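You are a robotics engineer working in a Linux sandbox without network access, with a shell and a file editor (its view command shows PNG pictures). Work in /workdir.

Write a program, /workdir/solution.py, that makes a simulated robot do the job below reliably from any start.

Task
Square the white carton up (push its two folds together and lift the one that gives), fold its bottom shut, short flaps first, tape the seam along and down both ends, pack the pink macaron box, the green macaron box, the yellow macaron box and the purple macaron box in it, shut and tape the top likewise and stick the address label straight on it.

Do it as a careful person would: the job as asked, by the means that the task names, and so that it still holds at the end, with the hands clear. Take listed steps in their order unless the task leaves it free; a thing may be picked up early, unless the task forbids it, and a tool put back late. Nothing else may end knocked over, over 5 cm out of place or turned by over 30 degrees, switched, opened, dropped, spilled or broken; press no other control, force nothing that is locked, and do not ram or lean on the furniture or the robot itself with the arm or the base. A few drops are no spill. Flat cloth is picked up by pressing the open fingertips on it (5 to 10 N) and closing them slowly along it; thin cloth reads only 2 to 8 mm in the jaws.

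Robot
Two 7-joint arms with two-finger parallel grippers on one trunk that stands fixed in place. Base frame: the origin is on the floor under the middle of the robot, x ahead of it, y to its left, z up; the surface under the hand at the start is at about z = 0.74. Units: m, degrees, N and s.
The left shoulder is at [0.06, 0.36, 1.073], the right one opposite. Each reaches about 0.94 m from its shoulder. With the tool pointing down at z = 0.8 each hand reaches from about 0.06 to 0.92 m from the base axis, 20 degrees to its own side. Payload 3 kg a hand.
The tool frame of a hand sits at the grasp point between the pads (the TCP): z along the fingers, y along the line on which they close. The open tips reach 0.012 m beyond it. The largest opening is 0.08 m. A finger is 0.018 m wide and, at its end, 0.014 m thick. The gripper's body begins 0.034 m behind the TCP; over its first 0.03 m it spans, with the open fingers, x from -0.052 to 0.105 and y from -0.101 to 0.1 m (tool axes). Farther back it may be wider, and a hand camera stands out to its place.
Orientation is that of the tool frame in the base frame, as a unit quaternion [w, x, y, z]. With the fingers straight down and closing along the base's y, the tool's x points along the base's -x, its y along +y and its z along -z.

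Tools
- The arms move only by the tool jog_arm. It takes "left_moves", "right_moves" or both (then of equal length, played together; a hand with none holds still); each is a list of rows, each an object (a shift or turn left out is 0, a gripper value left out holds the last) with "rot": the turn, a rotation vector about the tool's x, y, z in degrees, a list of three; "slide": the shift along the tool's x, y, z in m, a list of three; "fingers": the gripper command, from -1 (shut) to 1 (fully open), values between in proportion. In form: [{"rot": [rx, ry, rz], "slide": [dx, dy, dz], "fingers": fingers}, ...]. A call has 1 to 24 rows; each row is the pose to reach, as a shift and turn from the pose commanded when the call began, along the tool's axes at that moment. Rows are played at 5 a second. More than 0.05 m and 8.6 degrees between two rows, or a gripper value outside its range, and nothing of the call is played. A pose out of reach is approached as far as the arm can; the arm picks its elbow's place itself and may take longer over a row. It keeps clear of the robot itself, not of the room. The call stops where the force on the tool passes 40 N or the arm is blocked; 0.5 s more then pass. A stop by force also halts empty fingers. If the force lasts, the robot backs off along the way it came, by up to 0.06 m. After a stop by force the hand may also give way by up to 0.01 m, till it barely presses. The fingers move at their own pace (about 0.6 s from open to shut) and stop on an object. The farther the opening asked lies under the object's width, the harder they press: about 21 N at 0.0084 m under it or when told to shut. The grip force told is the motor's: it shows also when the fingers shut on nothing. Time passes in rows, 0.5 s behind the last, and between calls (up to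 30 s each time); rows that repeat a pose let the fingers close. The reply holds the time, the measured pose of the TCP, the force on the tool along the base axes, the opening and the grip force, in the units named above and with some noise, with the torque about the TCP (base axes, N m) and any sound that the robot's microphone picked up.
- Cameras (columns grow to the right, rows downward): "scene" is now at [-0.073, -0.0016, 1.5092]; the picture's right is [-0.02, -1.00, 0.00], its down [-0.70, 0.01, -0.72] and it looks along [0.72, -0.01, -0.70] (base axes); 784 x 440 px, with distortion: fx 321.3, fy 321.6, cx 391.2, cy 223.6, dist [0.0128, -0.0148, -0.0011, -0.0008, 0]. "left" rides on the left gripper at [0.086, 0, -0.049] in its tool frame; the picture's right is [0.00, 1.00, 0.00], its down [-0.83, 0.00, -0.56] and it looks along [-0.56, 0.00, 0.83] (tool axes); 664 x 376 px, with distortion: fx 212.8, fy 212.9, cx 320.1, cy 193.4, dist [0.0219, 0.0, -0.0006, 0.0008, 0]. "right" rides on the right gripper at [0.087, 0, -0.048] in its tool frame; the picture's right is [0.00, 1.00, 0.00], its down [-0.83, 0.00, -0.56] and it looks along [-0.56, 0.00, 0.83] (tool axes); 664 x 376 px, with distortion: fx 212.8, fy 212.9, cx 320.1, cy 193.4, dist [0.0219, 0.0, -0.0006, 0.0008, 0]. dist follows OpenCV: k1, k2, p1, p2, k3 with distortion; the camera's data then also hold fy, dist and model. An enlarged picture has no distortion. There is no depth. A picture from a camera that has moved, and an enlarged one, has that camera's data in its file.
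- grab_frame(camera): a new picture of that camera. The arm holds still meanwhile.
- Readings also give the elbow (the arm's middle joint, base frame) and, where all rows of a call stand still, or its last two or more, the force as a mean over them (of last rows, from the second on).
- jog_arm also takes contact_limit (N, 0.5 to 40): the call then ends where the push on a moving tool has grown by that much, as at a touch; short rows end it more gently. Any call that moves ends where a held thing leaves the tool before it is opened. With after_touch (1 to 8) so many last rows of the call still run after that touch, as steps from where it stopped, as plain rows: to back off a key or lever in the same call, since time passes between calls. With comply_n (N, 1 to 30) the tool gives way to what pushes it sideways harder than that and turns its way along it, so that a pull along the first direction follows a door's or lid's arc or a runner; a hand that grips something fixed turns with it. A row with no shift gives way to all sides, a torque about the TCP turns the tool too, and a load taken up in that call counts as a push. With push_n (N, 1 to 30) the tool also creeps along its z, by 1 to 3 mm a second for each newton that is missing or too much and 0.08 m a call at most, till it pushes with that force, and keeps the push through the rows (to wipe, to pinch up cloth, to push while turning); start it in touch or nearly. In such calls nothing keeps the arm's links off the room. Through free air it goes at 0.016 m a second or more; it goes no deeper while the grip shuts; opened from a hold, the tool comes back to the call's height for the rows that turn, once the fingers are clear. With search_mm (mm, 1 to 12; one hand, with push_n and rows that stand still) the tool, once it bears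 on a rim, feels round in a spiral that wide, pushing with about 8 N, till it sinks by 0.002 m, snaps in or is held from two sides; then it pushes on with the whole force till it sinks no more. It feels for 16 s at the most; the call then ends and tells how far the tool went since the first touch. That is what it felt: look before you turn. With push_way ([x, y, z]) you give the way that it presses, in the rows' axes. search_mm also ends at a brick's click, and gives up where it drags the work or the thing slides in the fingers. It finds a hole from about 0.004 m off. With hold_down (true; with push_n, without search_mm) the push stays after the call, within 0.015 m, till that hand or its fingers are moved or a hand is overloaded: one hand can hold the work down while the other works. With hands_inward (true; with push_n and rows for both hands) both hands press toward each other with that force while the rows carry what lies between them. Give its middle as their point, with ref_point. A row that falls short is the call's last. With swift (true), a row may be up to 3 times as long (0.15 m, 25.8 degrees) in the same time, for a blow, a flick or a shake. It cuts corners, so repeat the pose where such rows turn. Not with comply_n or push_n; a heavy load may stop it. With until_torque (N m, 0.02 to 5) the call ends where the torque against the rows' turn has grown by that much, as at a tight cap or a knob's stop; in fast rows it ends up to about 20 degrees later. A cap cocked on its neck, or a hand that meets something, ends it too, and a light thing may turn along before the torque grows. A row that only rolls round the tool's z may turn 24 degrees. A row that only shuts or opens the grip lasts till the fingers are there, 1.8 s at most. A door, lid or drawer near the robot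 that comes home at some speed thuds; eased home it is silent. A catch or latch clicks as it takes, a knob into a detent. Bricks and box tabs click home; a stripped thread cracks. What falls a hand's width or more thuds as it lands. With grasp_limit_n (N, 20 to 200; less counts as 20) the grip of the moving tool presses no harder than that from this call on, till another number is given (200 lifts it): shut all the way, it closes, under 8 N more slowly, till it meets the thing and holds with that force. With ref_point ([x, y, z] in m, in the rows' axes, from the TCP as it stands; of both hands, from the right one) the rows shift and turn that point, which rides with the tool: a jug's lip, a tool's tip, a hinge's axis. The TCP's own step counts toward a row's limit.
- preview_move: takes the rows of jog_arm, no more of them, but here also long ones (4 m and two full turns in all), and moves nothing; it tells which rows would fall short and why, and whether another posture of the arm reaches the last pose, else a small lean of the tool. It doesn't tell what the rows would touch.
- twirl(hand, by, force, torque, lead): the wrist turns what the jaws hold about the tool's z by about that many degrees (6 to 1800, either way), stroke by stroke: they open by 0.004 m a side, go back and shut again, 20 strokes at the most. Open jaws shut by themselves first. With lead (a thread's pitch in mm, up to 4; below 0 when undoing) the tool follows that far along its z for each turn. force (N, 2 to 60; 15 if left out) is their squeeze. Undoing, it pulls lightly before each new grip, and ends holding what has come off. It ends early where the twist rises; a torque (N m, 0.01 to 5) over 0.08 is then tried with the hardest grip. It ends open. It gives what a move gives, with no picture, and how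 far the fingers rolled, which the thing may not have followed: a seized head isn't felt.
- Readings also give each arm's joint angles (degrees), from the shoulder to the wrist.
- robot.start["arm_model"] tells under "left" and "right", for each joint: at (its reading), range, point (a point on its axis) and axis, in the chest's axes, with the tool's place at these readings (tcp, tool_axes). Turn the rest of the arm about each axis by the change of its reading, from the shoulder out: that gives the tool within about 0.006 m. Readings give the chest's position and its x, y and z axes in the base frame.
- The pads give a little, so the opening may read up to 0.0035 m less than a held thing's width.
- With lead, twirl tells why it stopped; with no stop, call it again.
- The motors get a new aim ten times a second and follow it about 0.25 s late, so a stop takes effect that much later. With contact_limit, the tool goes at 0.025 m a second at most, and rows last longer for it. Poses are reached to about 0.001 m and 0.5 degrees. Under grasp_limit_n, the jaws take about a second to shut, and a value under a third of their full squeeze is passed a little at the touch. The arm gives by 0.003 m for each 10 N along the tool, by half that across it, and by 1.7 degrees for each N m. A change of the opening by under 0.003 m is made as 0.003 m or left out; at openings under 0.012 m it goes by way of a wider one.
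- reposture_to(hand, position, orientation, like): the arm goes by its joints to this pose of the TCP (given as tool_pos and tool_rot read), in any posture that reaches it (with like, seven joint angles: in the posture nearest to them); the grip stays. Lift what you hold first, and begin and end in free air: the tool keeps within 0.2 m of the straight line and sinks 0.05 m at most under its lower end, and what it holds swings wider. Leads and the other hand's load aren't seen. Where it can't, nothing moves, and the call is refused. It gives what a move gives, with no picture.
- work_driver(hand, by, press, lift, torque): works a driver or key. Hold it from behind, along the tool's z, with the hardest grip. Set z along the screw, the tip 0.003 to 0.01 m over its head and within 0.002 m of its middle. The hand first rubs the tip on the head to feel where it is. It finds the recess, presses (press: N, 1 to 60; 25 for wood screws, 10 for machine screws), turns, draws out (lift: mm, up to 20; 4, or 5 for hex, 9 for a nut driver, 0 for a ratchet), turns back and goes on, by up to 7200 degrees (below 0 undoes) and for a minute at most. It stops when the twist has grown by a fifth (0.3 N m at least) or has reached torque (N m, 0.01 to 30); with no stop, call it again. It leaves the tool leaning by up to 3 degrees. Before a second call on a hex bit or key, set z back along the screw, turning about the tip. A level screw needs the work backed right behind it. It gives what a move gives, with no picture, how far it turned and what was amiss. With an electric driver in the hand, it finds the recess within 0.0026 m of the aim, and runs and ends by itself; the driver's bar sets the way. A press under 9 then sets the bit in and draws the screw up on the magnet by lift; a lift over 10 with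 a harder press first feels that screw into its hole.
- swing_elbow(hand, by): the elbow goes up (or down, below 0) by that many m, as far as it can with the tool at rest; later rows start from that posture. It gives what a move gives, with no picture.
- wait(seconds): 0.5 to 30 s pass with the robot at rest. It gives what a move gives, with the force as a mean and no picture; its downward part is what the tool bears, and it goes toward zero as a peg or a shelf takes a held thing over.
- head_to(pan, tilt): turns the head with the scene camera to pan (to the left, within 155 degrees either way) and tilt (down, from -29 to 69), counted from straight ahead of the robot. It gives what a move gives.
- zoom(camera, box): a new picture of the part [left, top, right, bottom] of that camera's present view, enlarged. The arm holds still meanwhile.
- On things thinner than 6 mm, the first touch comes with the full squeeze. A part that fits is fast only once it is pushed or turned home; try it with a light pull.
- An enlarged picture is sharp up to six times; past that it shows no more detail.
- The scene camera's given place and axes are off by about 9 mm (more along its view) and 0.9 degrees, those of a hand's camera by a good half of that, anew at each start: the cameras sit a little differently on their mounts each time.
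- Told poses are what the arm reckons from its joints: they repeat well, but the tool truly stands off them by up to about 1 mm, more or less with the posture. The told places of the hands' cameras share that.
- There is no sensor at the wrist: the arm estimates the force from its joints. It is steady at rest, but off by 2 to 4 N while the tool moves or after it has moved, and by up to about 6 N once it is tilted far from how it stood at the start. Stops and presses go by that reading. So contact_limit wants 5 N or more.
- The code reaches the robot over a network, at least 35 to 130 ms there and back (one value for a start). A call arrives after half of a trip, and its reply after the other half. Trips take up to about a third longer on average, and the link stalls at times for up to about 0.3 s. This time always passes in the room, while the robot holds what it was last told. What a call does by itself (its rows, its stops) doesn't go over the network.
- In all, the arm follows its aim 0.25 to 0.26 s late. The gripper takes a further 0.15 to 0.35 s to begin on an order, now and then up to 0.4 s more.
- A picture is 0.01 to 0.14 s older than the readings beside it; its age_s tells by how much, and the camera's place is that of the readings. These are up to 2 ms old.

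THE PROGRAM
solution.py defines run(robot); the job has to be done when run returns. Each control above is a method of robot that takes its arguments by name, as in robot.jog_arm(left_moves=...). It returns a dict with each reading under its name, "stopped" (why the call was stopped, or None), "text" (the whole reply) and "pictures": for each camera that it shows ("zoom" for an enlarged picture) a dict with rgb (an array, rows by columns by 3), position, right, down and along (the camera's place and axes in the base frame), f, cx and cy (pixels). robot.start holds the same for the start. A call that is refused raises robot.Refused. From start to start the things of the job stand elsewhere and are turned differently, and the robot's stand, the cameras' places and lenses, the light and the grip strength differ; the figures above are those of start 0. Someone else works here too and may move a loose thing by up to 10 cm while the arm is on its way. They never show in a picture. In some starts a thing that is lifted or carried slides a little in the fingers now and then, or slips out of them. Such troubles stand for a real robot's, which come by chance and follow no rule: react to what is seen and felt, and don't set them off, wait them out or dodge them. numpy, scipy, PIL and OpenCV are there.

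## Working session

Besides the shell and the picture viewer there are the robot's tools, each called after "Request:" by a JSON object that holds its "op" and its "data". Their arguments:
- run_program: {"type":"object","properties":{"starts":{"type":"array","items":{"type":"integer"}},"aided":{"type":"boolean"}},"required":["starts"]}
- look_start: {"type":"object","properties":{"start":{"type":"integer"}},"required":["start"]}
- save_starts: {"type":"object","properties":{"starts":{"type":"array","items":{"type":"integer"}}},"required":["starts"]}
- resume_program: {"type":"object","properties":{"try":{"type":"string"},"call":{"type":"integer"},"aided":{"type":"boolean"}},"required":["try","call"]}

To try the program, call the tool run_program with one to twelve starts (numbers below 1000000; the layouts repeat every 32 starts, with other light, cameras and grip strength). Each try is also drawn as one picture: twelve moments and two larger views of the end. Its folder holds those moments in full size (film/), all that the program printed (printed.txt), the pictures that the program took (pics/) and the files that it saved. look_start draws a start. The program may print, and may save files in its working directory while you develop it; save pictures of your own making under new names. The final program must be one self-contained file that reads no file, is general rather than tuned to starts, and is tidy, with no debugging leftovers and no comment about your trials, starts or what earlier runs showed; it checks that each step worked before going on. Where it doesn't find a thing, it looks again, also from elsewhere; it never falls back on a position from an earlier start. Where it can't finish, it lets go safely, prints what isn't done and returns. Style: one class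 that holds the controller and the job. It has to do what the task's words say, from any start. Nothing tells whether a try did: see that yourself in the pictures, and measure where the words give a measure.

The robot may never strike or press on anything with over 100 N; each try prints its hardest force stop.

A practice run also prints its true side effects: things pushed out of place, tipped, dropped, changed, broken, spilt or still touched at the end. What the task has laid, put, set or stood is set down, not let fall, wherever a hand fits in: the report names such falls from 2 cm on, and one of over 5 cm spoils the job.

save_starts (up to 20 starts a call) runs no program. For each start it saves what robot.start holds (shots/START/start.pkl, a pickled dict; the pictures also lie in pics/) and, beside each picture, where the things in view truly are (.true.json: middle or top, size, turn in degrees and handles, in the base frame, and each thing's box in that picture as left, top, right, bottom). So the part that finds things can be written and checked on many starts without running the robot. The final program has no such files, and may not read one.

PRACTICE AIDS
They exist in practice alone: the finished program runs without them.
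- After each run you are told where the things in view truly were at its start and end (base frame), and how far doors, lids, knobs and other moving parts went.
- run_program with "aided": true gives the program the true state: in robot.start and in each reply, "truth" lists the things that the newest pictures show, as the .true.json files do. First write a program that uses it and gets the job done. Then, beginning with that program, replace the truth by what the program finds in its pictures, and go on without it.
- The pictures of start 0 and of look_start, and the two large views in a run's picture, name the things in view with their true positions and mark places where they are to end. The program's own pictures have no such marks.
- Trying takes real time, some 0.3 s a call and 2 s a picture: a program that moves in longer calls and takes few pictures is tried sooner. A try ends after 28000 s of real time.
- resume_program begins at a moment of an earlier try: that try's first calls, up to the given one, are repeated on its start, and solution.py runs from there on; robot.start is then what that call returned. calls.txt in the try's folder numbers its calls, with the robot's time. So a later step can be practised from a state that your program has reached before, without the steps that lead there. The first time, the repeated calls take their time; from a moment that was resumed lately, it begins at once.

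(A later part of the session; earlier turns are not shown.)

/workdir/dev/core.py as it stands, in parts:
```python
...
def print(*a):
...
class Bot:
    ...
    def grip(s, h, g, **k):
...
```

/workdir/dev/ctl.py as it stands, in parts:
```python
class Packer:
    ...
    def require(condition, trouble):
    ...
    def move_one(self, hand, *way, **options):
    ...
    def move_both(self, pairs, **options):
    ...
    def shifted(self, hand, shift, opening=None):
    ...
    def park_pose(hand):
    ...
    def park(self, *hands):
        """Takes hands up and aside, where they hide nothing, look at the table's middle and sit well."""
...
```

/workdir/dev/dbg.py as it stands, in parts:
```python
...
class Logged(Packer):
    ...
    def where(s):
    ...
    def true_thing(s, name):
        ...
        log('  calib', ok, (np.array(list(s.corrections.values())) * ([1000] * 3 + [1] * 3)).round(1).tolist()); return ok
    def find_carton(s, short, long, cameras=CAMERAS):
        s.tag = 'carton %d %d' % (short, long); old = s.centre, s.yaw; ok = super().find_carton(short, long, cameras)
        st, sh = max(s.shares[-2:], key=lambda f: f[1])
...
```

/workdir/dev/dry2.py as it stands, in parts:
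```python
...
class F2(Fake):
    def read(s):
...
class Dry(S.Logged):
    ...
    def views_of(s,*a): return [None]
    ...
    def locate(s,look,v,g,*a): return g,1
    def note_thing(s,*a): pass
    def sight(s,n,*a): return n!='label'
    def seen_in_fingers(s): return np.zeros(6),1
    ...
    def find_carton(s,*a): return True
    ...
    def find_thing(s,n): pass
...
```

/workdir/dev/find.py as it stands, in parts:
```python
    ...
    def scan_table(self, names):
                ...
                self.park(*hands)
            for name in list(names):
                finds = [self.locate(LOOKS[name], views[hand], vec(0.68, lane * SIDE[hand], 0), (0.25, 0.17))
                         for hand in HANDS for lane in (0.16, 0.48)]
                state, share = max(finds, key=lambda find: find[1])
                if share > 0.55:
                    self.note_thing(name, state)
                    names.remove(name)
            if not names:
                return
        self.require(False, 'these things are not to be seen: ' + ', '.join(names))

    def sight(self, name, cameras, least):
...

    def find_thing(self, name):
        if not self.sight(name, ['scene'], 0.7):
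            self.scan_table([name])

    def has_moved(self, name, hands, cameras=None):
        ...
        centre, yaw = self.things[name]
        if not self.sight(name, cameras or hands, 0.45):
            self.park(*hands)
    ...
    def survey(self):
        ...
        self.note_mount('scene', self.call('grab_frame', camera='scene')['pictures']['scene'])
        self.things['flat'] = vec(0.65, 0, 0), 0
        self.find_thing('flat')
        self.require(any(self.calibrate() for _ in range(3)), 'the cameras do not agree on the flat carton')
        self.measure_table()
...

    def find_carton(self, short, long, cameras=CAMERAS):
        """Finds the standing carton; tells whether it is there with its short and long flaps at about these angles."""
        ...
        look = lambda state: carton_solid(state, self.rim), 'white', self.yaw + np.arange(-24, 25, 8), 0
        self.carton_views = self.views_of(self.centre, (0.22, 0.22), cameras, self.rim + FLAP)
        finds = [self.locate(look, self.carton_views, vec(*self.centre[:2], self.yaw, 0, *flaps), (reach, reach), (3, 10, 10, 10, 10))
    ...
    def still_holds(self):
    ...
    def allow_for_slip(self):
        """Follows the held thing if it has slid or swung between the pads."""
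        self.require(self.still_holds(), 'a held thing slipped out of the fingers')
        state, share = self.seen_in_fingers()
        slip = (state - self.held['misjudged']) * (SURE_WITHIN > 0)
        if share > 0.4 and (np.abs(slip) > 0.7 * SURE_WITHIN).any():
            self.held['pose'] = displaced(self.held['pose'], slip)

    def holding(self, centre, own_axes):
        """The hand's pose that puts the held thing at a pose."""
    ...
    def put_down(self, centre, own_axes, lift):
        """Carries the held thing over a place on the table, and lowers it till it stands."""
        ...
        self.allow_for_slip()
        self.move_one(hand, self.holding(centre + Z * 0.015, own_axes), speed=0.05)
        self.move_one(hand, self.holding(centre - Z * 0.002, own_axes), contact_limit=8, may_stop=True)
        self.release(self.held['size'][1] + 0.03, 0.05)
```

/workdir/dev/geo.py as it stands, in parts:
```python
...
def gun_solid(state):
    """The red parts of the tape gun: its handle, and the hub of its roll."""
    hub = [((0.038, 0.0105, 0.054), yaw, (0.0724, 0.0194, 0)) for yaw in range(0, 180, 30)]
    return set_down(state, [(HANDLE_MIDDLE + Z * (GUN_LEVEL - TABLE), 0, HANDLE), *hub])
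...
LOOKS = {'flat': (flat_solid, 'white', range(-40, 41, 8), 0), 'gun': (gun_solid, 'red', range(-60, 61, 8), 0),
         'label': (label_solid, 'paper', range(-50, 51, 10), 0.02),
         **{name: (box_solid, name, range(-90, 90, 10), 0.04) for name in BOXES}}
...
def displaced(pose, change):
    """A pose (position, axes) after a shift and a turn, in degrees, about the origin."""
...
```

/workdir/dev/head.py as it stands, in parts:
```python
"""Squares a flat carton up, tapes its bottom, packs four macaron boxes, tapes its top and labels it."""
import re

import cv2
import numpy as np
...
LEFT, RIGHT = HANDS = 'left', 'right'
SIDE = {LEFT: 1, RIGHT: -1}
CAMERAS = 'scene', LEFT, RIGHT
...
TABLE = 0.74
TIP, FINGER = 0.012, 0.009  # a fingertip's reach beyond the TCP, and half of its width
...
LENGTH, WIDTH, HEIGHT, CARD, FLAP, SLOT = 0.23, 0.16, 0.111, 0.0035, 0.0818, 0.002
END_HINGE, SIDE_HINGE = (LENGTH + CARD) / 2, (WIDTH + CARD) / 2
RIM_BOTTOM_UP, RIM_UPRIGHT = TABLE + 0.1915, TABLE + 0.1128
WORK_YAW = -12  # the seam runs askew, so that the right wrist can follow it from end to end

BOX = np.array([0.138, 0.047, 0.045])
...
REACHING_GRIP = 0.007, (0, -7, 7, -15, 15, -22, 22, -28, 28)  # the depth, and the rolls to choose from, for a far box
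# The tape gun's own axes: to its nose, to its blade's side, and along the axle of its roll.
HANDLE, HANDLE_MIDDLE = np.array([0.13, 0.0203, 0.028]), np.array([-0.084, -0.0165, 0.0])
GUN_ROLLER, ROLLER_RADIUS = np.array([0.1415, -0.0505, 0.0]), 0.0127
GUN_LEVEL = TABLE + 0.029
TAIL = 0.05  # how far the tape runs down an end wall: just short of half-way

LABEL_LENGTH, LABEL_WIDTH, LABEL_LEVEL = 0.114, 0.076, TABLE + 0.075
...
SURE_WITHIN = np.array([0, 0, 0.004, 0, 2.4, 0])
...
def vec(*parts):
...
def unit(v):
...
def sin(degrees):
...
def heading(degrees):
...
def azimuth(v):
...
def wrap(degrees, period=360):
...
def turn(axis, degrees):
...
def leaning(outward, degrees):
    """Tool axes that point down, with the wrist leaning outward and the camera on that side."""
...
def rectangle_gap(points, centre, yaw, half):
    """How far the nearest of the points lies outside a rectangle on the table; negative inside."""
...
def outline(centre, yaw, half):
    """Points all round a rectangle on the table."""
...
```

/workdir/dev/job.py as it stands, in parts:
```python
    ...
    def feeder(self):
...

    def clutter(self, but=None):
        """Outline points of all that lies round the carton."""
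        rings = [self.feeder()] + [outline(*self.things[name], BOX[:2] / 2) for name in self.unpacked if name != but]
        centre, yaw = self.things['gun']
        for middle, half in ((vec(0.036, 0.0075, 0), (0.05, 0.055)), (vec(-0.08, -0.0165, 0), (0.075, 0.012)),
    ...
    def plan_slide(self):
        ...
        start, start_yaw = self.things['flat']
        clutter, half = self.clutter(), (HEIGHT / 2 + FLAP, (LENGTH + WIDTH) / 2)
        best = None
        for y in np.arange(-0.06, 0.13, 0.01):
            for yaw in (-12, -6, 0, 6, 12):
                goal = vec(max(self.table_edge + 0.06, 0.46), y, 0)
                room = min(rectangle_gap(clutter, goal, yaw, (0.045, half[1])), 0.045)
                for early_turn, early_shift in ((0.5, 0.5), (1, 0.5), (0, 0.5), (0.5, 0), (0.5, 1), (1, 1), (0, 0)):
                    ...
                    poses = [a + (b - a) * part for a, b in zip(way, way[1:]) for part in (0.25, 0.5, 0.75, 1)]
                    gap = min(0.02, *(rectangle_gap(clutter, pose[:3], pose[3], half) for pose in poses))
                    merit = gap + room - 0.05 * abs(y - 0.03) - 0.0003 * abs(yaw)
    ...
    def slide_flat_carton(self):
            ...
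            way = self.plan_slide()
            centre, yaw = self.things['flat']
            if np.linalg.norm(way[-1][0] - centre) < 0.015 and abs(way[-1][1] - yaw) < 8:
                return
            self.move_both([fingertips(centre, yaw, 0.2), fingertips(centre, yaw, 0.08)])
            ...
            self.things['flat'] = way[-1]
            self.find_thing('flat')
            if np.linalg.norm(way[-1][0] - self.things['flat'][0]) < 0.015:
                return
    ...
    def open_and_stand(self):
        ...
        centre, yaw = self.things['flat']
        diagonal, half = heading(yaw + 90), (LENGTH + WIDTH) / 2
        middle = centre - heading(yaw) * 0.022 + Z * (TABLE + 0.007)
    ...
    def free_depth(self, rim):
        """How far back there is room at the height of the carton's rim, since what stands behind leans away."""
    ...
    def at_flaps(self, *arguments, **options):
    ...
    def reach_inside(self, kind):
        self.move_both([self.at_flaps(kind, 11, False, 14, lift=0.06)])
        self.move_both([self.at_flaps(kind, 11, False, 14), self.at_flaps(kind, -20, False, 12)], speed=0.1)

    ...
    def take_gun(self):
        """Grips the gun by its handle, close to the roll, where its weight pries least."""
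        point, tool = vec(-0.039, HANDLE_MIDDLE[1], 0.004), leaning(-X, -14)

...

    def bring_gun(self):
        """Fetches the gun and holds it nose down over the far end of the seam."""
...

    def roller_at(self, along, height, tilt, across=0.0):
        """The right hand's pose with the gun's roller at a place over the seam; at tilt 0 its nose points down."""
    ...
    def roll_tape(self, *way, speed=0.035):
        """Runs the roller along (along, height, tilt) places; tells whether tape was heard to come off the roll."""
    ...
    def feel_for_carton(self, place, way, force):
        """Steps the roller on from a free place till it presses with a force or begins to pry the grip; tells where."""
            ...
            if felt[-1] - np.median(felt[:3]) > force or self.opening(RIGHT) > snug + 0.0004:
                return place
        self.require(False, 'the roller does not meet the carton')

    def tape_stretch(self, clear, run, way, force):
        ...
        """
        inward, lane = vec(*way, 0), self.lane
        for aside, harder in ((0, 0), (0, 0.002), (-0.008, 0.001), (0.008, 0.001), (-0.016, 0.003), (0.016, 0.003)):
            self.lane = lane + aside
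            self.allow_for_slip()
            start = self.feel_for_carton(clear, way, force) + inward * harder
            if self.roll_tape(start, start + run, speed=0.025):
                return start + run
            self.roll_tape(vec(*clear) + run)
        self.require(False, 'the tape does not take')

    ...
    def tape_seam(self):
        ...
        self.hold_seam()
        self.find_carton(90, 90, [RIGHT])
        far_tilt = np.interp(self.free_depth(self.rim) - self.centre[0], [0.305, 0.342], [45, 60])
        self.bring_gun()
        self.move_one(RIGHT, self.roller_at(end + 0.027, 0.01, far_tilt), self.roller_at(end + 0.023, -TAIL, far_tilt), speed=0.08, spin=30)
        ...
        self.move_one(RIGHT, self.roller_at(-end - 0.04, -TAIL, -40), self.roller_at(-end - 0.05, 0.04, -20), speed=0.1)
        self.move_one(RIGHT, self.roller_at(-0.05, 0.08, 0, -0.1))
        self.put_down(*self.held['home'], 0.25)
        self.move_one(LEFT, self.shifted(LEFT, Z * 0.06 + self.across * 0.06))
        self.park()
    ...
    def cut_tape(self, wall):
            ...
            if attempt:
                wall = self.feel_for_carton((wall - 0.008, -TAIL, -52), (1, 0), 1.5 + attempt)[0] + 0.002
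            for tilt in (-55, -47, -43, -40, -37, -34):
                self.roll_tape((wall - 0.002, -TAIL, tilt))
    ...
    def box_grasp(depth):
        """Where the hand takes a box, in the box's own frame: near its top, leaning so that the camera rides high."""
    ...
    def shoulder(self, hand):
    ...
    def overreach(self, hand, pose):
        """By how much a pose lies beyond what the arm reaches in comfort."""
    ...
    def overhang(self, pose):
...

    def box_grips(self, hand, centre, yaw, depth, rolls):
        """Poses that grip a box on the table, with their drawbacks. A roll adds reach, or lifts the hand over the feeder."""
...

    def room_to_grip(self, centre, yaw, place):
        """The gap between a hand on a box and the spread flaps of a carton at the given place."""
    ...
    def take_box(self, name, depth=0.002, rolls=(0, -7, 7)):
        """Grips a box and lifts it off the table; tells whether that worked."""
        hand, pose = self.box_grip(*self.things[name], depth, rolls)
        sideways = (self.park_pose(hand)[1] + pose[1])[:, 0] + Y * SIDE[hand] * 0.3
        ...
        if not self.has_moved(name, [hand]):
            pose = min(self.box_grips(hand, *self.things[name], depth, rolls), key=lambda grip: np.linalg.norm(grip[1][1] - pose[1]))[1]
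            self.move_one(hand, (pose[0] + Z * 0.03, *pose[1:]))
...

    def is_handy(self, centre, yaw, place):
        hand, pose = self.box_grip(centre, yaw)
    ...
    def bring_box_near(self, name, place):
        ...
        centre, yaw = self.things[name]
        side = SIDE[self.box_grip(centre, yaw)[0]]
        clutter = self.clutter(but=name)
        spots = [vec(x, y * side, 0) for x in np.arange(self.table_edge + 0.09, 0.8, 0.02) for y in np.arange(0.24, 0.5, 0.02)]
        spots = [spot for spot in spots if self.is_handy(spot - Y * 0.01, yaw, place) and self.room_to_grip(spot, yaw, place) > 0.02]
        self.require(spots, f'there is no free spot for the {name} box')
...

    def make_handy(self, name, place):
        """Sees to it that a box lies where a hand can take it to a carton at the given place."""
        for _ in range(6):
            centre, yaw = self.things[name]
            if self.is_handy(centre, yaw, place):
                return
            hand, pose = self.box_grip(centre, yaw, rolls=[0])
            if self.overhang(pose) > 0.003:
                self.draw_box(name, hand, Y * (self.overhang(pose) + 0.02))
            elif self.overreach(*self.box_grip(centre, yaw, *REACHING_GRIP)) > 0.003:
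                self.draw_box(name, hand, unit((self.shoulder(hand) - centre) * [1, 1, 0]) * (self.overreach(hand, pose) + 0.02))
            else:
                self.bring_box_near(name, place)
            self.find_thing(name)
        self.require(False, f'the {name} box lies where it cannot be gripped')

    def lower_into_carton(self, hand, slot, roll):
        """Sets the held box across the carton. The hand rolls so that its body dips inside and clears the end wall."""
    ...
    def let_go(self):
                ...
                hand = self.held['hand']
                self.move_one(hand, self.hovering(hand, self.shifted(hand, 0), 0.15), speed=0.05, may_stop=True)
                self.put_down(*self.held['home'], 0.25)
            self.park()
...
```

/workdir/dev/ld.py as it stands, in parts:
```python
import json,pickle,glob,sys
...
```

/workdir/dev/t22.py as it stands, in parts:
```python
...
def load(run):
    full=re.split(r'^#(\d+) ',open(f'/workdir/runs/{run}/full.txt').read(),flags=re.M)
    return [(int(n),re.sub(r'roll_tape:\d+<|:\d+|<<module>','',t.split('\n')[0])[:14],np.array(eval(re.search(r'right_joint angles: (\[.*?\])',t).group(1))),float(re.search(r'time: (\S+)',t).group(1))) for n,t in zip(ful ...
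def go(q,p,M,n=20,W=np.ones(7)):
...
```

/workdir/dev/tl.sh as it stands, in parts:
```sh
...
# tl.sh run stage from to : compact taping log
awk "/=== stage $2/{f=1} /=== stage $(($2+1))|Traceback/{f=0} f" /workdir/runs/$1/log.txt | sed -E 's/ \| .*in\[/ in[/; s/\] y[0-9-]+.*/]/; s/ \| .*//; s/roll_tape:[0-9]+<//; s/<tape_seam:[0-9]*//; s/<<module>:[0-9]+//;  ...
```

```bash
cd /workdir/runs; for s in 0 11 34 39 42; do echo == $s; awk '/^#/{w=$0} /right_tool_pos/{p=$0} /right_joint angles/{ if (w ~ /tape_seam:1062|bring_gun:967/ || (w ~ /round_corner/)) print w, p, $0}' 036_start$s/full.txt | sed -E 's/right_tool_pos://; s/right_joint angles://; s/<<module>:[0-9]+//; s/roll_tape:[0-9]+<//' | cut -c1-150 | awk '/tape_seam:1062/{print; next} /round_corner/{last=$0} END{print last}'; done; cat ../dev/dry2.py | cut -c1-260; cat ../dev/ik.py | cut -c1-200
```

```text
== 0
#112 tape_seam:1062  [0.8989, -0.0691, 0.9425]  [5.8, 73.2, 10.4, 46.4, 105.6, 61.4, 112.5]
#338 tape_seam:1062  [0.8955, -0.0676, 0.928]  [4.0, 80.3, 16.4, 36.1, 91.2, 62.5, 118.3]
#142 round_corner:1049  [0.2814, 0.0584, 0.9761]  [12.4, 0.1, 32.9, 159.4, 131.1, 77.0, -70.8]
== 11
#122 tape_seam:1062  [0.8642, -0.0658, 0.9438]  [6.0, 61.7, 8.2, 66.1, 113.6, 63.7, 103.2]
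#151 round_corner:1049  [0.2503, 0.0765, 0.9776]  [18.5, -1.7, 34.3, 160.9, 140.1, 75.3, -72.0]
== 34
#119 tape_seam:1062  [0.8172, -0.033, 0.9652]  [5.7, 53.0, 11.4, 79.5, 116.3, 65.0, 90.1]
#139 round_corner:1049  [0.6818, -0.0057, 1.1287]  [4.1, 23.8, 14.5, 109.0, 119.9, 76.9, 43.2]
== 39
#129 tape_seam:1062  [0.8522, -0.052, 0.9463]  [6.9, 60.2, 8.0, 68.5, 114.1, 64.8, 102.2]

== 42
#131 tape_seam:1062  [0.8605, -0.0608, 0.9456]  [5.4, 60.6, 10.2, 68.8, 117.3, 62.9, 99.0]
#358 tape_seam:1062  [0.854, -0.0651, 0.8641]  [4.4, 70.2, 11.1, 62.6, 113.1, 64.4, 97.8]
#405 round_corner:1049  [0.2394, 0.0758, 0.9004]  [19.4, 18.1, 29.5, 157.0, 135.2, 79.8, -86.9]
"""offline kinematic dry run of the whole job: python3 dry2.py layout [-v]"""
import sys,tempfile
NO=int(sys.argv[1]); exec(open('/workdir/dev/dry.py').read().split("if __name__")[0])
import importlib.util
sp=importlib.util.spec_from_file_location('sol','/workdir/solution.py'); S=importlib.util.module_from_spec(sp); sp.loader.exec_module(S)
os.chdir(tempfile.mkdtemp('_start%d'%NO))
T={}
for c in ('scene','left','right'): T.update({x['name']:x for x in json.load(open(f'/workdir/shots/{NO}/pics/000_{c}.true.json'))['things']})
T.setdefault('purple macaron box',{'centre':[.85,-.03,.76],'yaw':-86})
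st=pickle.load(open(f'/workdir/shots/{NO}/start.pkl','rb'))
class F2(Fake):
    def read(s):
        r=Fake.read(s); r['text']='heard: rip snap'; r['chest position']=[0,0,1.073]
        for h in (L,R):
            if s.g[h]<.001: r[h+'_opening']=.022 if W[1] in '26' else .046
        return r
W=['','']
class Dry(S.Logged):
    def call(s,control,**k):
        s.n+=1; W[0]=s.where(); W[1]=s.stage; s.robot.n=s.n-1
        import io,contextlib; b=io.StringIO()
        with contextlib.redirect_stdout(b): rep=S.Packer.call(s,control,**k)
        if b.getvalue(): builtins.print(s.stage,W[0],b.getvalue().strip())
        return rep
    def picture(s,*a): pass
    def views_of(s,*a): return [None]
    def fit(s,m,c,g,*a): return g,1
    def locate(s,look,v,g,*a): return g,1
    def note_thing(s,*a): pass
    def sight(s,n,*a): return n!='label'
    def seen_in_fingers(s): return np.zeros(6),1
    def colour_share(s,*a): return 1
    def find_stripe(s,*a): return 0
    def measure_table(s): pass
    def measure_depth(s): pass
    def draw_box(s,n,h,d): super().draw_box(n,h,d); s.things[n]=s.things[n][0]+d,s.things[n][1]; builtins.print('drawn',n,d)
    def note_mount(s,*a): pass
    def survey(s):
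        s.table_edge=S.EDGES[NO]; s.table_back=S.BACKS[NO]+.08*(NO==10); s.table_side=S.SIDES[NO]; s.robot.wall=S.SIDES[NO]-.012
        if not s.things: s.things={n:s.true_thing(n) for n in [*S.NAMES,'flat']}
        s.park(); S.Packer.calibrate(s)
        for x, y, bearing in ((0.55, 0.38, 160), (0.68, 0.3, 100), (0.62, 0.4, 60)):
            s.move(**{hand: [s.lookout(hand, x, y * S.SIDE[hand], 0.38, bearing)] for hand in (L,R)}); s.park()
    def feel_for_carton(s,place,way,force):
        p=S.vec(*place); s.roll_tape(p); p[:2]+=.012*S.vec(*way); s.roll_tape(p); return p
    def has_moved(s,*a): return False
    def find_carton(s,*a): return True
    def box_is_inside(s,*a): return True
    def find_thing(s,n): pass
    def packing_place(s):
        p=super().packing_place(); builtins.print('packing place',p,[float(round(s.room_to_grip(*s.things[n],p),3)) for n in s.unpacked],round(S.rectangle_gap(s.clutter(),p,8,(.117,.082)),3)); return p
    def bring_box_near(s,n,p): super().bring_box_near(n,p); builtins.print('relocated',n,s.things[n])
    def plan_slide(s):
        w=super().plan_slide(); cl=s.clutter()
        (lambda *a:0)('slide',s.things['flat'],'->',w[-1],'gap %.3f room %.3f'%(min(S.rectangle_gap(cl,*p,(.1373,.195)) for p in w),S.rectangle_gap(cl,*w[-1],(.045,.195)))); return w
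f=F2({h:np.array(st[h+'_joint angles'],float) for h in (L,R)}); f.start['truth']=list(T.values())
Dry(f).run(); builtins.print('sim time',round(f.t))
exec(open('/workdir/dev/ld.py').read())
AM=pickle.load(open('/workdir/shots/0/start.pkl','rb'))['arm_model']
CH=A(0,0,1.073)
def fk(h,q,full=False):
    m=AM[h]; Rm=np.eye(3); t=np.zeros(3); pts=[]; axs=[]
    for i in range(7):
        p=np.array(m['point'][i]); a=unit(m['axis'][i])
        pts.append(Rm@p+t+CH); axs.append(Rm@a)
        r=rot(a,q[i]-m['at'][i]); t=t+Rm@(p-r@p); Rm=Rm@r
    P=Rm@np.array(m['tcp'])+t+CH; M=Rm@np.array(m['tool_axes']).T
    return (P,M,np.array(pts),np.array(axs)) if full else (P,M)
def ik(h,p,M,q,it=60,pull=None):
    lo,hi=np.array(AM[h]['range']).T; q=np.array(q,float)
    for k in range(it):
        P,Mc,pts,axs=fk(h,q,True)
        e=np.r_[p-P,.3*Rot.from_matrix(M@Mc.T).as_rotvec()]
        J=np.vstack([np.cross(axs,P-pts).T,.3*axs.T])
        Ji=J.T@np.linalg.inv(J@J.T+1e-4*np.eye(6))
        g=np.radians(np.maximum(0,lo+20-q)-np.maximum(0,q-hi+20))*.3
        dq=Ji@e+(np.eye(7)-Ji@J)@g*(k<it-8)
        dq*=min(1,.2/max(1e-9,abs(dq).max()))
        q=np.clip(q+np.degrees(dq),lo,hi)
    P,Mc,pts,axs=fk(h,q,True)
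    return q,np.linalg.norm(p-P),np.degrees(Rot.from_matrix(M@Mc.T).magnitude()),pts
HOME={L:[-5,-20,0,140,0,55,-5],R:[5,-20,0,140,0,55,5]}
def track(h,poses,q=None,n=8,tag=''):
    q=HOME[h] if q is None else q; p0,M0=fk(h,q)
    for p,M in poses:
        rv=Rot.from_matrix(M0.T@M).as_rotvec(); worst=0
        for k in range(1,n+1):
            q,e,ea,pts=ik(h,p0+(p-p0)*k/n,M0@Rot.from_rotvec(rv*k/n).as_matrix(),q,it=25); worst=max(worst,e+ea/200)
        print(tag,h[0],'q',np.round(q),'err %.3f %.1f worst %.3f'%(e,ea,worst),'elb',np.round(pts[3],2),'wr',np.round(pts[5],2)); p0,M0=p,M
    return q

def follow(h,p,M,q,n=3):
    """minimum-norm tracking with clamped joints, like the real arm"""
    lo,hi=np.array(AM[h]['range']).T; q=np.array(q,float); p0,M0=fk(h,q); rv=Rot.from_matrix(M0.T@M).as_rotvec()
    for k in list(range(1,n+1))+[n]:
        P,Mc,pts,axs=fk(h,q,True); e=np.r_[p0+(p-p0)*k/n-P,.3*Rot.from_matrix(M0@Rot.from_rotvec(rv*k/n).as_matrix()@Mc.T).as_rotvec()]
        J=np.vstack([np.cross(axs,P-pts).T,.3*axs.T]); W=np.ones(7)
        for _ in range(3):
            Jw=J*W; dq=Jw.T@np.linalg.solve(Jw@Jw.T+2e-5*np.eye(6),e); dq*=min(1,.25/max(1e-9,abs(dq).max())); q1=q+np.degrees(dq)
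            out=((q1>hi)|(q1<lo))&(W>0)
            if not out.any(): break
            W[out]=0
        q=np.clip(q1,lo,hi)
    P,Mc,pts,axs=fk(h,q,True)
    return q,np.linalg.norm(p-P),np.degrees(Rot.from_matrix(M@Mc.T).magnitude()),pts
def elbow(h,q):
    P,M,pts,axs=fk(h,q,True); return pts[3]+axs[3]*((pts[2]-pts[3])@axs[3])
def swing(h,q,by):
    lo,hi=np.array(AM[h]['range']).T; p,M=fk(h,q); goal=elbow(h,q)[2]+by
    for _ in range(300):
        P,Mc,pts,axs=fk(h,q,True); J=np.vstack([np.cross(axs,P-pts).T,.3*axs.T]); n=np.linalg.svd(J)[2][-1]
        z=elbow(h,q)[2]; c=[follow(h,p,M,q+s*n*1.5,1)[0] for s in (1,-1)]
        q1=min(c,key=lambda c:abs(elbow(h,c)[2]-goal))
        if abs(elbow(h,q1)[2]-goal)>=abs(z-goal)-1e-5: break
        q=q1
    return q
```

```bash
cd /workdir/runs; grep -h "^  sight" 029_*/log.txt 033_*/log.txt 036_*/log.txt | sed -E "s/[][',()]//g" | awk '{n=$2; c=""; for(i=3;$i!="True"&&$i!="False";i++) c=c substr($i,1,1); k=n" "c; s[k]=s[k]" "$(i+1)} END{for(k in s) print k":"s[k]}' | while IFS=: read k v; do echo "$k: $(echo $v | tr ' ' '\n' | sort | head -9 | tr '\n' ' ') n=$(echo $v | wc -w)"; done | sort; grep -h "^  carton" 029_*/log.txt 033_*/log.txt 036_*/log.txt | sort -k3 | head -12; grep -h "^  held" 033_*/log.txt 036_start{0,11,34,42}/log.txt | awk '{print $NF}' | sort | head -20 | tr '\n' ' '
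```

```text
flat s: 0.49 0.60 0.61 0.61 0.61 0.62 0.62 0.62 0.71  n=55
flat slr: 0.63 0.70 0.70 0.70 0.70 0.71 0.71 0.71 0.72  n=32
green l: 0.97 0.97 0.98 0.98 0.98 0.98 0.98  n=7
gun r: 0.86 0.88 0.90 0.90 0.90 0.91 0.91 0.91 0.93  n=22
gun s: 0.93 0.97  n=2
label sr: 0.17 0.22 0.98 0.98  n=4
pink l: 0.98 0.98 0.99 0.99 0.99 1.00 1.00 1.00 1.00  n=14
pink s: 0.86 0.87 0.87 0.88 0.89 0.89 1.00  n=7
purple r: 0.49 0.70 0.70 0.71 0.74 0.74 0.75 0.77 0.77  n=23
purple s: 1.00 1.00 1.00 1.00  n=4
yellow r: 0.93 0.94 0.96 0.96 0.96 0.96 0.97  n=7
  carton False 0.24 [ 0 90 90 77 84] moved [0 0] 0 err [-22 -23] 27.1
  carton False 0.33 [ 2 90 90 90 93] moved [0 0] 0 err [-15   6] 0.3
  carton False 0.33 [ 2 90 90 90 95] moved [0 0] 0 err [-23  11] -0.1
  carton True 0.39 [-8 90 90 90 96] moved [ 8 -1] 0 err [10 -1] -0.3
  carton True 0.42 [-6 91 90 91 93] moved [ 4 -1] 0 err [ 4 -1] 0.2
  carton True 0.44 [ -2  90  90  92 100] moved [0 1] 0 err [0 2] 0.4
  carton True 0.49 [ 1 90 90 89 94] moved [-3  2] 0 err [-1  1] 0.6
  carton True 0.51 [-2 90 86 53 50] moved [ 4 -1] 0 err [1 0] 0.3
  carton True 0.53 [-2 89 86 53 50] moved [4 0] 0 err [0 0] -0.0
  carton True 0.56 [ -3  87  90  91 105] moved [-1  2] 0 err [1 1] -0.0
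  carton True 0.56 [ 0 -2  0  0 -2] moved [19 -5] 9 err [0 2] -0.4
  carton True 0.56 [-2 88 85 54 51] moved [0 0] 0 err [1 0] 0.3
0.49 0.50 0.57 0.59 0.61 0.62 0.66 0.71 0.71 0.71 0.71 0.72 0.72 0.72 0.72 0.72 0.72 0.73 0.73 0.73 
```

```bash
cd /workdir/runs; grep -H "^  sight" 029_*/log.txt 033_*/log.txt 036_*/log.txt | python3 -c "
import sys,re
for l in sys.stdin:
    m=re.search(r'moved \[ *(-?\d+) +(-?\d+)',l)
    if abs(int(m[1]))+abs(int(m[2]))>14 and \"flat ['scene']\" not in l: print(l.strip()[:140])
"; grep -H "^  carton" 029_*/log.txt 033_*/log.txt 036_*/log.txt | python3 -c "
import sys,re
for l in sys.stdin:
    m=re.search(r'moved \[ *(-?\d+) +(-?\d+)',l)
    if abs(int(m[1]))+abs(int(m[2]))>30: print(l.strip()[:140])
"; grep -c "left the tool" 0[23]*/log.txt | grep -v ":0"; ls 036_start34; cat 036_start34/printed.txt
```

```text
029_start5/log.txt:  sight purple ['right'] True 0.49 moved [-21 -59] err [ 1 -3] 4
033_start0/log.txt:  sight gun ['scene'] True 0.93 moved [ 20 -34] no truth
033_start15/log.txt:  sight purple ['scene'] True 1.00 moved [-5 12] err [-1 -2] 0
036_start39/log.txt:  sight purple ['scene'] True 1.00 moved [ 0 37] err [ 3 -1] 0
036_start42/log.txt:  sight purple ['scene'] True 1.00 moved [-17  -1] err [-5 -3] -0
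026_start10/log.txt:2
033_start0/log.txt:1
036_start34/log.txt:1
037_start0/log.txt:4
037_start39/log.txt:2
038_start0/log.txt:2
calls.txt
film
film.png
full.txt
log.txt
pics
printed.txt
solution.py
state_0.pkl
state_1.pkl
state_2.pkl
stops.txt
views
Stopped because the roller does not meet the carton. Not done: tape the bottom; turn the carton upright; pack the boxes; fold the top shut; tape the top; stick the label on
```

```bash
cd /workdir/dev; cp find.py find_036.bak; cat > /tmp/p.py <<'E'
import re
def sub(f,a,b,n=1):
    s=open(f).read(); assert s.count(a)==n,(f,a,s.count(a)); open(f,'w').write(s.replace(a,b))
E
cat > /tmp/e.py <<'E'
exec(open('/tmp/p.py').read())
# gun model bias
sub('head.py',"np.array([-0.084, -0.0165, 0.0])","np.array([-0.088, -0.0165, 0.0])")
sub('geo.py',"hub = [((0.038, 0.0105, 0.054)","hub = [((0.034, 0.0105, 0.054)")
sub('head.py',"GUN_LEVEL = TABLE + 0.029\n","GUN_LEVEL = TABLE + 0.029\nGUN_TOE = np.array([0.154, -0.063, TABLE - GUN_LEVEL])  # the corner of its nose that is the last to leave the table\n")
# finding
sub('find.py',"""        for x, y, bearing in ((0.55, 0.38, 160), (0.68, 0.3, 100), (0.62, 0.4, 60)):
""","""        finds = {name: [] for name in names}
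        for x, y, bearing, least in ((0.55, 0.38, 160, 0.55), (0.68, 0.3, 100, 0.45), (0.62, 0.4, 60, 0.28)):
""")
sub('find.py',"""            for name in list(names):
                finds = [self.locate(LOOKS[name], views[hand], vec(0.68, lane * SIDE[hand], 0), (0.25, 0.17))
                         for hand in HANDS for lane in (0.16, 0.48)]
                state, share = max(finds, key=lambda find: find[1])
                if share > 0.55:
                    self.note_thing(name, state)
                    names.remove(name)
            if not names:
                return
        self.require(False, 'these things are not to be seen: ' + ', '.join(names))
""","""            for name in list(finds):
                finds[name] += [self.locate(LOOKS[name], views[hand], vec(0.68, lane * SIDE[hand], 0), (0.25, 0.17))
                                for hand in HANDS for lane in (0.16, 0.48)]
                state, share = max(finds[name], key=lambda find: find[1])
                if share > least:
                    self.note_thing(name, state)
                    del finds[name]
            if not finds:
                return
        self.require(False, 'these things are not to be seen: ' + ', '.join(finds))
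""")
sub('find.py',"""    def find_thing(self, name):
        if not self.sight(name, ['scene'], 0.7):
""","""    def find_thing(self, name, least=0.6):
        if not self.sight(name, ['scene'], least):
""")
sub('find.py',"cameras or hands, 0.45)","cameras or hands, 0.38)")
sub('find.py',"""        centre, yaw = self.things['flat']
        views = self.views_of(centre, (0.2, 0.25), CAMERAS)
""","""        self.corrections, self.things['flat'] = dict.fromkeys(CAMERAS, np.zeros(6)), (vec(0.65, 0, 0), 0)
        self.find_thing('flat', 0.4)
        centre, yaw = self.things['flat']
        views = self.views_of(centre, (0.2, 0.25), CAMERAS)
""")
sub('find.py',"""        self.things['flat'] = vec(0.65, 0, 0), 0
        self.find_thing('flat')
        self.require(any""","""        self.require(any""")
sub('find.py',"    def find_carton(self, short, long, cameras=CAMERAS):","    def find_carton(self, short, long):")
sub('find.py',"self.views_of(self.centre, (0.22, 0.22), cameras, self.rim + FLAP)","self.views_of(self.centre, (0.22, 0.22), CAMERAS, self.rim + FLAP)")
sub('dbg.py',"def find_carton(s, short, long, cameras=CAMERAS):","def find_carton(s, short, long):")
sub('dbg.py',"super().find_carton(short, long, cameras)","super().find_carton(short, long)")
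sub('find.py','''        """Follows the held thing if it has slid or swung between the pads."""
        self.require(self.still_holds(), 'a held thing slipped out of the fingers')
        state, share = self.seen_in_fingers()
        slip = (state - self.held['misjudged']) * (SURE_WITHIN > 0)
        if share > 0.4 and (np.abs(slip) > 0.7 * SURE_WITHIN).any():
            self.held['pose'] = displaced(self.held['pose'], slip)
''','''        """Follows the held thing if it has slid or swung between the pads; tells whether it still sits nearly as it did."""
        self.require(self.still_holds(), 'a held thing slipped out of the fingers')
        state, share = self.seen_in_fingers()
        slip = (state - self.held['misjudged']) * (SURE_WITHIN > 0)
        if share > 0.4 and (np.abs(slip) > 0.7 * SURE_WITHIN).any():
            self.held['pose'] = displaced(self.held['pose'], slip)
        return share > 0.4 and (np.abs(slip) <= 2.5 * SURE_WITHIN).all()
''')
sub('find.py','''        self.move_one(hand, self.holding(centre + Z * 0.015, own_axes), speed=0.05)
        self.move_one(hand, self.holding(centre - Z * 0.002, own_axes), contact_limit=8, may_stop=True)
''','''        self.move_one(hand, self.holding(centre + Z * 0.035, own_axes), speed=0.05)
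        standing = self.holding(centre - Z * 0.002, own_axes)
        for _ in range(3):
            self.move_one(hand, standing, contact_limit=8, may_stop=True)
            if self.aim[hand][0][2] < standing[0][2] + 0.008:
                break
''')
# clutter
sub('job.py','''    def clutter(self, but=None):
        """Outline points of all that lies round the carton."""
        rings = [self.feeder()] + [outline(*self.things[name], BOX[:2] / 2) for name in self.unpacked if name != but]
''','''    def clutter(self, but='carton'):
        """Outline points of all that lies on the table, but for one thing."""
        rings = [self.feeder()] + [outline(*self.things[name], BOX[:2] / 2) for name in self.unpacked if name != but]
        if but != 'carton':
            carton = (*self.things['flat'], FLAT_HALF) if self.centre is None else (self.centre, self.yaw, vec(END_HINGE, SIDE_HINGE))
            rings += [outline(*carton[:2], carton[2] * scale) for scale in (1, 0.75, 0.5)]
''')
sub('head.py',"END_HINGE, SIDE_HINGE = (LENGTH + CARD) / 2, (WIDTH + CARD) / 2\n","END_HINGE, SIDE_HINGE = (LENGTH + CARD) / 2, (WIDTH + CARD) / 2\nFLAT_HALF = np.array([HEIGHT / 2 + FLAP, (LENGTH + WIDTH) / 2])\n")
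sub('job.py',"""        clutter, half = self.clutter(), (HEIGHT / 2 + FLAP, (LENGTH + WIDTH) / 2)
        best = None
""","""        clutter, best = self.clutter(), None
""")
sub('job.py',"(0.045, half[1])), 0.045)","(0.045, FLAT_HALF[1])), 0.045)")
sub('job.py',"pose[3], half) for pose","pose[3], FLAT_HALF) for pose")
sub('job.py',"diagonal, half = heading(yaw + 90), (LENGTH + WIDTH) / 2","diagonal, half = heading(yaw + 90), FLAT_HALF[1]")
sub('job.py',"""            self.find_thing('flat')
        self.require(False, 'the carton did not open""","""            self.centre = None
            self.find_thing('flat')
        self.require(False, 'the carton did not open""")
# arms meeting
sub('job.py',"""        self.move_both([self.at_flaps(kind, 11, False, 14, lift=0.06)])
        self.move_both([self.at_flaps(kind, 11, False, 14), self""","""        self.move_both([self.at_flaps(kind, 10, False, 20, lift=0.06)])
        self.move_both([self.at_flaps(kind, 10, False, 20), self""")
# gun
sub('job.py',"vec(-0.039, HANDLE_MIDDLE[1], 0.004)","vec(-0.0345, HANDLE_MIDDLE[1], 0.004)")
s=open('job.py').read(); a=s.index("    def bring_gun(self):"); b=s.index("    def roller_at(")
s=s[:a]+'''    def lift_gun(self, centre, level):
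        """Tips the gun up on its toe before it leaves the table, since lying flat it would swing down in the grip."""
        def tipped(part, lift):
            axes = level @ turn(Y, 10 * min(part, 1)) @ turn(X, 28 * part)
            return self.holding(centre + (level - axes) @ GUN_TOE + Z * lift, axes)

        self.move_one(RIGHT, *(tipped(part, 0.005 * part) for part in (0.25, 0.5, 0.75, 1)), speed=0.03, spin=15)
        self.move_one(RIGHT, tipped(1.6, 0.17), speed=0.1, gently=True)

    def bring_gun(self):
        """Fetches the gun and holds it nose down over the far end of the seam; it is gripped anew if it sits badly."""
        home = None
        for attempt in range(5):
            self.take_gun()
            place = self.held['home']
            self.held['home'] = home = home or place
            try:
                self.lift_gun(*place)
                self.move_one(RIGHT, self.roller_at(END_HINGE, 0.07, 10, -0.15), self.roller_at(END_HINGE + 0.027, 0.05, 10),
                              speed=0.125, spin=38, gently=True)
                if self.allow_for_slip() or attempt > 2:
                    return
                self.put_gun_back()
            except RuntimeError:
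                if self.still_holds():
                    raise
            self.park(RIGHT)
            self.find_thing('gun')
        self.require(False, 'the tape gun keeps slipping out')

    def put_gun_back(self):
        self.move_one(RIGHT, self.roller_at(0, 0.08, 0, -0.12))
        self.put_down(*self.held['home'], 0.25)

'''+s[b:]
open('job.py','w').write(s)
sub('job.py',"""        self.move_one(RIGHT, self.roller_at(-0.05, 0.08, 0, -0.1))
        self.put_down(*self.held['home'], 0.25)
""","""        self.put_gun_back()
""")
sub('job.py',"""        self.find_carton(90, 90, [RIGHT])
        far_tilt = np.interp(self.free_depth(self.rim) - self.centre[0], [0.305, 0.342], [45, 60])
""","""        far_tilt = min(np.interp(self.free_depth(self.rim) - self.centre[0], [0.3, 0.337], [45, 60]),
                       np.interp(self.centre[0], [0.55, 0.59], [60, 52]))
""")
sub('job.py',"""begins to pry the grip; tells where.\"\"\"""","""begins to pry the grip; tells where, if it does.\"\"\"""")
sub('job.py',"""                return place
        self.require(False, 'the roller does not meet the carton')
""","""                return place
        return None
""")
sub('job.py',"""        inward, lane = vec(*way, 0), self.lane
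        for aside, harder in ((0, 0), (0, 0.002), (-0.008, 0.001), (0.008, 0.001), (-0.016, 0.003), (0.016, 0.003)):
            self.lane = lane + aside
            self.allow_for_slip()
            start = self.feel_for_carton(clear, way, force) + inward * harder
            if self.roll_tape(start, start + run, speed=0.025):
                return start + run
            self.roll_tape(vec(*clear) + run)
""","""        clear, run, inward, lane = vec(*clear), vec(*run), vec(*way, 0), self.lane
        for aside, harder in ((0, 0), (0, 0.002), (-0.008, 0.001), (0.008, 0.001), (-0.016, 0.003), (0.016, 0.003)):
            self.lane = lane + aside
            self.allow_for_slip()
            start = self.feel_for_carton(clear, way, force)
            if start is None:
                self.roll_tape(clear)
                clear, run = clear + 0.25 * run, 0.75 * run
                continue
            start += inward * harder
            if self.roll_tape(start, start + run, speed=0.025):
                return start + run
            self.roll_tape(clear + run)
""")
sub('job.py',"""                wall = self.feel_for_carton((wall - 0.008, -TAIL, -52), (1, 0), 1.5 + attempt)[0] + 0.002
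""","""                touch = self.feel_for_carton((wall - 0.008, -TAIL, -52), (1, 0), 1.5 + attempt)
                self.require(touch is not None, 'the roller does not meet the carton')
                wall = touch[0] + 0.002
""")
# boxes
s=open('job.py').read(); a=s.index("    def box_grips("); b=s.index("    def room_to_grip(")
s=s[:a]+'''    def hindrance(self, hand, pose, clutter):
        """By how much a grip lies out of reach or too near the wall, or leaves the fingers short of room."""
        room = rectangle_gap(clutter, pose[0], azimuth(pose[1][:, 1]), (pose[2] / 2 + 0.018, 0.012))
        return max(0, self.overreach(hand, pose), self.overhang(pose), 0.004 - room)

    def box_grip(self, name, centre, yaw, depth=0.002, rolls=(0, -7, 7), like=None):
        """The hand and pose that suit a box at a place on the table best, and what hinders them.

        A roll adds reach, or lifts the hand over the feeder. With like, the grip is to be the same hand's, turned the same way.
        """
        hand = like[0] if like else LEFT if centre[1] > 0.04 else RIGHT
        (point, tool), outward = self.box_grasp(depth), azimuth(centre - self.shoulder(hand)) * SIDE[hand]
        by_feeder, clutter, grips = rectangle_gap(self.feeder(), centre, yaw, (0.06, 0.1)) < 0.01, self.clutter(but=name), []
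        for bearing, roll in product(wrap(yaw * SIDE[hand] - 90, 180) + vec(90, -90, 270), rolls):
            box_axes = turn(Z, bearing * SIDE[hand]) @ turn(X, roll)
            too_low = by_feeder and roll * ((self.feeder().mean(axis=0) - centre) @ box_axes[:, 1]) <= 0
            unsuited = box_axes[:, 0] @ like[1][1][:, 0] < 0 if like else not -12 < bearing - outward < 215
            for opening in (0.066, 0.059) if abs(roll) < 10 else (0.08,):
                pose = centre + Z * (TABLE + BOX[2] / 2) + box_axes @ point, box_axes @ tool, opening
                hindrance = self.hindrance(hand, pose, clutter) + unsuited
                grips.append((1000 * hindrance + 10 * too_low + 0.2 * abs(roll) + 0.01 * abs(bearing - 110) - opening, pose, hindrance))
        return hand, *min(grips, key=lambda grip: grip[0])[1:]

'''+s[b:]
a=s.index("    def is_handy("); b=s.index("    def bring_box_near(")
s=s[:a]+'''    def is_handy(self, name, centre, yaw, place):
        return self.box_grip(name, centre, yaw)[2] < 0.003 and self.room_to_grip(centre, yaw, place) > 0

    def plan_draw(self, name, hand):
        """The short, free slide that lets a box be gripped: off the wall or a neighbour, or into reach."""
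        (centre, yaw), clutter = self.things[name], self.clutter(but=name)
        outward = azimuth(centre - self.shoulder(hand))

        def drawback(shift):
            gap = min(rectangle_gap(clutter, centre + shift * part, yaw, BOX[:2] / 2) for part in (0.25, 0.5, 0.75, 1))
            hindrance = self.box_grip(name, centre + shift - unit(shift) * 0.012, yaw, rolls=[0])[2]
            return hindrance + max(0, -gap, self.table_edge + 0.07 - (centre + shift)[0]) + 0.05 * np.linalg.norm(shift)

        return min((heading(outward + bearing * SIDE[hand]) * distance
                    for bearing, distance in product(range(0, 271, 15), (0.025, 0.04, 0.06, 0.09, 0.12))), key=drawback)

    def draw_box(self, name, hand):
        """Slides a box under the fingertips."""
        shift = self.plan_draw(name, hand)
        forward = unit(shift)

        def fingertips(lift, drawn=0):
            axes, top = leaning(forward, 20), self.things[name][0] + Z * (TABLE + BOX[2] + FINGER * sin(20))
            return self.hovering(hand, (top + shift * drawn - forward * 0.008 - axes[:, 2] * TIP, axes, 0.012), lift)

        bearings = np.linspace(90, wrap(azimuth(forward) * SIDE[hand] - 135) + 135, 4)[1:3]
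        turning = [(self.park_pose(hand)[0], leaning(heading(bearing * SIDE[hand]), 0)) for bearing in bearings]
        self.move_one(hand, *turning, fingertips(0.2), fingertips(0.06))
        self.move_one(hand, fingertips(0.012), speed=0.1)
        self.move_one(hand, fingertips(-0.002), speed=0.03)
        self.move_one(hand, fingertips(-0.002, 1), speed=0.04)
        self.move_one(hand, fingertips(0.05, 1), fingertips(0.2, 1), *turning[::-1])
        self.park(hand)

'''+s[b:]
a=s.index("    def make_handy("); b=s.index("    def lower_into_carton(")
s=s[:a]+'''    def make_handy(self, name, place):
        """Sees to it that a box lies where a hand can take it to a carton at the given place."""
        for _ in range(6):
            if self.is_handy(name, *self.things[name], place):
                return
            hand, pose, hindrance = self.box_grip(name, *self.things[name], *REACHING_GRIP)
            only_in_the_way = self.room_to_grip(*self.things[name], place) <= 0
            only_far = self.overreach(hand, self.box_grip(name, *self.things[name])[1]) > 0.003
            if hindrance < 0.003 and (only_in_the_way or only_far):
                self.bring_box_near(name, place)
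            else:
                self.draw_box(name, hand)
            self.find_thing(name)
        self.require(False, f'the {name} box lies where it cannot be gripped')

'''+s[b:]
open('job.py','w').write(s)
sub('job.py',"hand, pose = self.box_grip(*self.things[name], depth, rolls)","hand, pose, _ = self.box_grip(name, *self.things[name], depth, rolls)")
sub('job.py',"pose = min(self.box_grips(hand, *self.things[name], depth, rolls), key=lambda grip: np.linalg.norm(grip[1][1] - pose[1]))[1]","pose = self.box_grip(name, *self.things[name], depth, rolls, like=(hand, pose))[1]")
sub('job.py',"side = SIDE[self.box_grip(centre, yaw)[0]]","side = SIDE[self.box_grip(name, centre, yaw)[0]]")
sub('job.py',"self.is_handy(spot - Y * 0.01, yaw, place)","self.is_handy(name, spot - Y * 0.01, yaw, place)")
sub('head.py',"import re\n","import re\nfrom itertools import product\n")
sub('job.py',"""                self.move_one(hand, self.hovering(hand, self.shifted(hand, 0), 0.15), speed=0.05, may_stop=True)
""","""                self.move_one(hand, self.shifted(hand, Z * 0.12 - X * 0.02), speed=0.05, may_stop=True)
                self.move_one(hand, (self.park_pose(hand)[0] + X * 0.05 + Z * 0.04, self.aim[hand][1]), speed=0.1, may_stop=True)
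""")
sub('dry2.py',"def draw_box(s,n,h,d): super().draw_box(n,h,d);","def draw_box(s,n,h): d=s.plan_draw(n,h); super().draw_box(n,h);")
sub('dry2.py',"def find_thing(s,n): pass","def find_thing(s,n,*a):\n        if n=='flat' and a: s.things[n]=s.true_thing(n)")
E
python3 /tmp/e.py && ./mk.py Logged && time ./dryall.sh 0 1 2 3 4 5 6 7 8 9 10 11 12 13 14 15
```

```text
== 0
== 1
drawn pink [0.0176 0.0177 0.    ]
== 2
== 3
== 4
== 5
== 6
== 7
drawn purple [-0.0342  0.0208  0.    ]
== 8
== 9
== 10
relocated purple (array([ 0.782, -0.38 ,  0.   ]), -86.0)
== 11
== 12
2 tape_seam:1103<<module>:58 !! call 94 clear (0.103, 8, 27, 0) wall (0.011, 99) el [ 176 -501 1344] r err 0.000 lim (16, 4) low 0.928 q[-74  39 118 152 130  46 -13]
2 put_gun_back:1001<tape_seam:1104 !! call 95 clear (0.115, 0, 24, 0) wall (-0.055, 99) el [ 169 -567 1301] r err 0.000 lim (24, 4) low 1.056 q[-82  47 103 136  90  45  37]
2 put_down:682<put_gun_back:1002 !! call 96 clear (0.204, 0, 24, 1) wall (-0.055, 99) el [ 201 -441 1356] r err 0.000 lim (38, 4) low 1.053 q[-59  22  74 112  -9  77  27]
2 park:354<tape_seam:1106 !! call 103 clear (0.268, 2, 0, 13) wall (-0.051, 99) el [ 128 -563 1320] l err 0.000 lim (49, 4) low 0.978 q[ 11 -13  -4 125  10  67 -87] r err 0.000 lim (50, 3) low 0.884 q
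== 13
drawn pink [0.0199 0.0152 0.    ]
drawn purple [-0.0249  0.0018  0.    ]
4 take_box:1221<carry_box:1237 !! call 140 clear (0.474, 0, 24, 26) wall (0.114, 99) el [  69 -378 1399] l err 0.000 lim (4, 7) low 0.899 q[  -8   44   -3   85   18   40 -205]
4 take_box:1225<carry_box:1237 !! call 141 clear (0.584, 0, 31, 26) wall (0.114, 99) el [  69 -378 1399] l err 0.000 lim (3, 7) low 0.829 q[  -8   51   -2   83   19   35 -206]
4 take_box:1226<carry_box:1237 !! call 142 clear (0.593, 0, 31, 26) wall (0.114, 99) el [  69 -378 1399] l err 0.000 lim (2, 7) low 0.799 q[  -9   54   -1   82   20   33 -207]
4 take_hold:630<take_box:1227 !! call 143 clear (0.593, 0, 31, 26) wall (0.114, 99) el [  69 -378 1399] l err 0.000 lim (2, 7) low 0.799 q[  -9   54   -1   82   20   33 -207]
== 14
== 15
0 park:354<carry_box:1248 !! call 23 clear (0.455, 13, 24, 26) wall (0.059, 4) el [  68 -369 1399] r err 0.014 lim (26, 4) low 0.888 q[ 14 -14  -7 125   9  67 -87]
relocated purple (array([ 0.782, -0.46 ,  0.   ]), -150.0)
real	1m4.464s
user	2m3.228s
sys	0m1.129s
```

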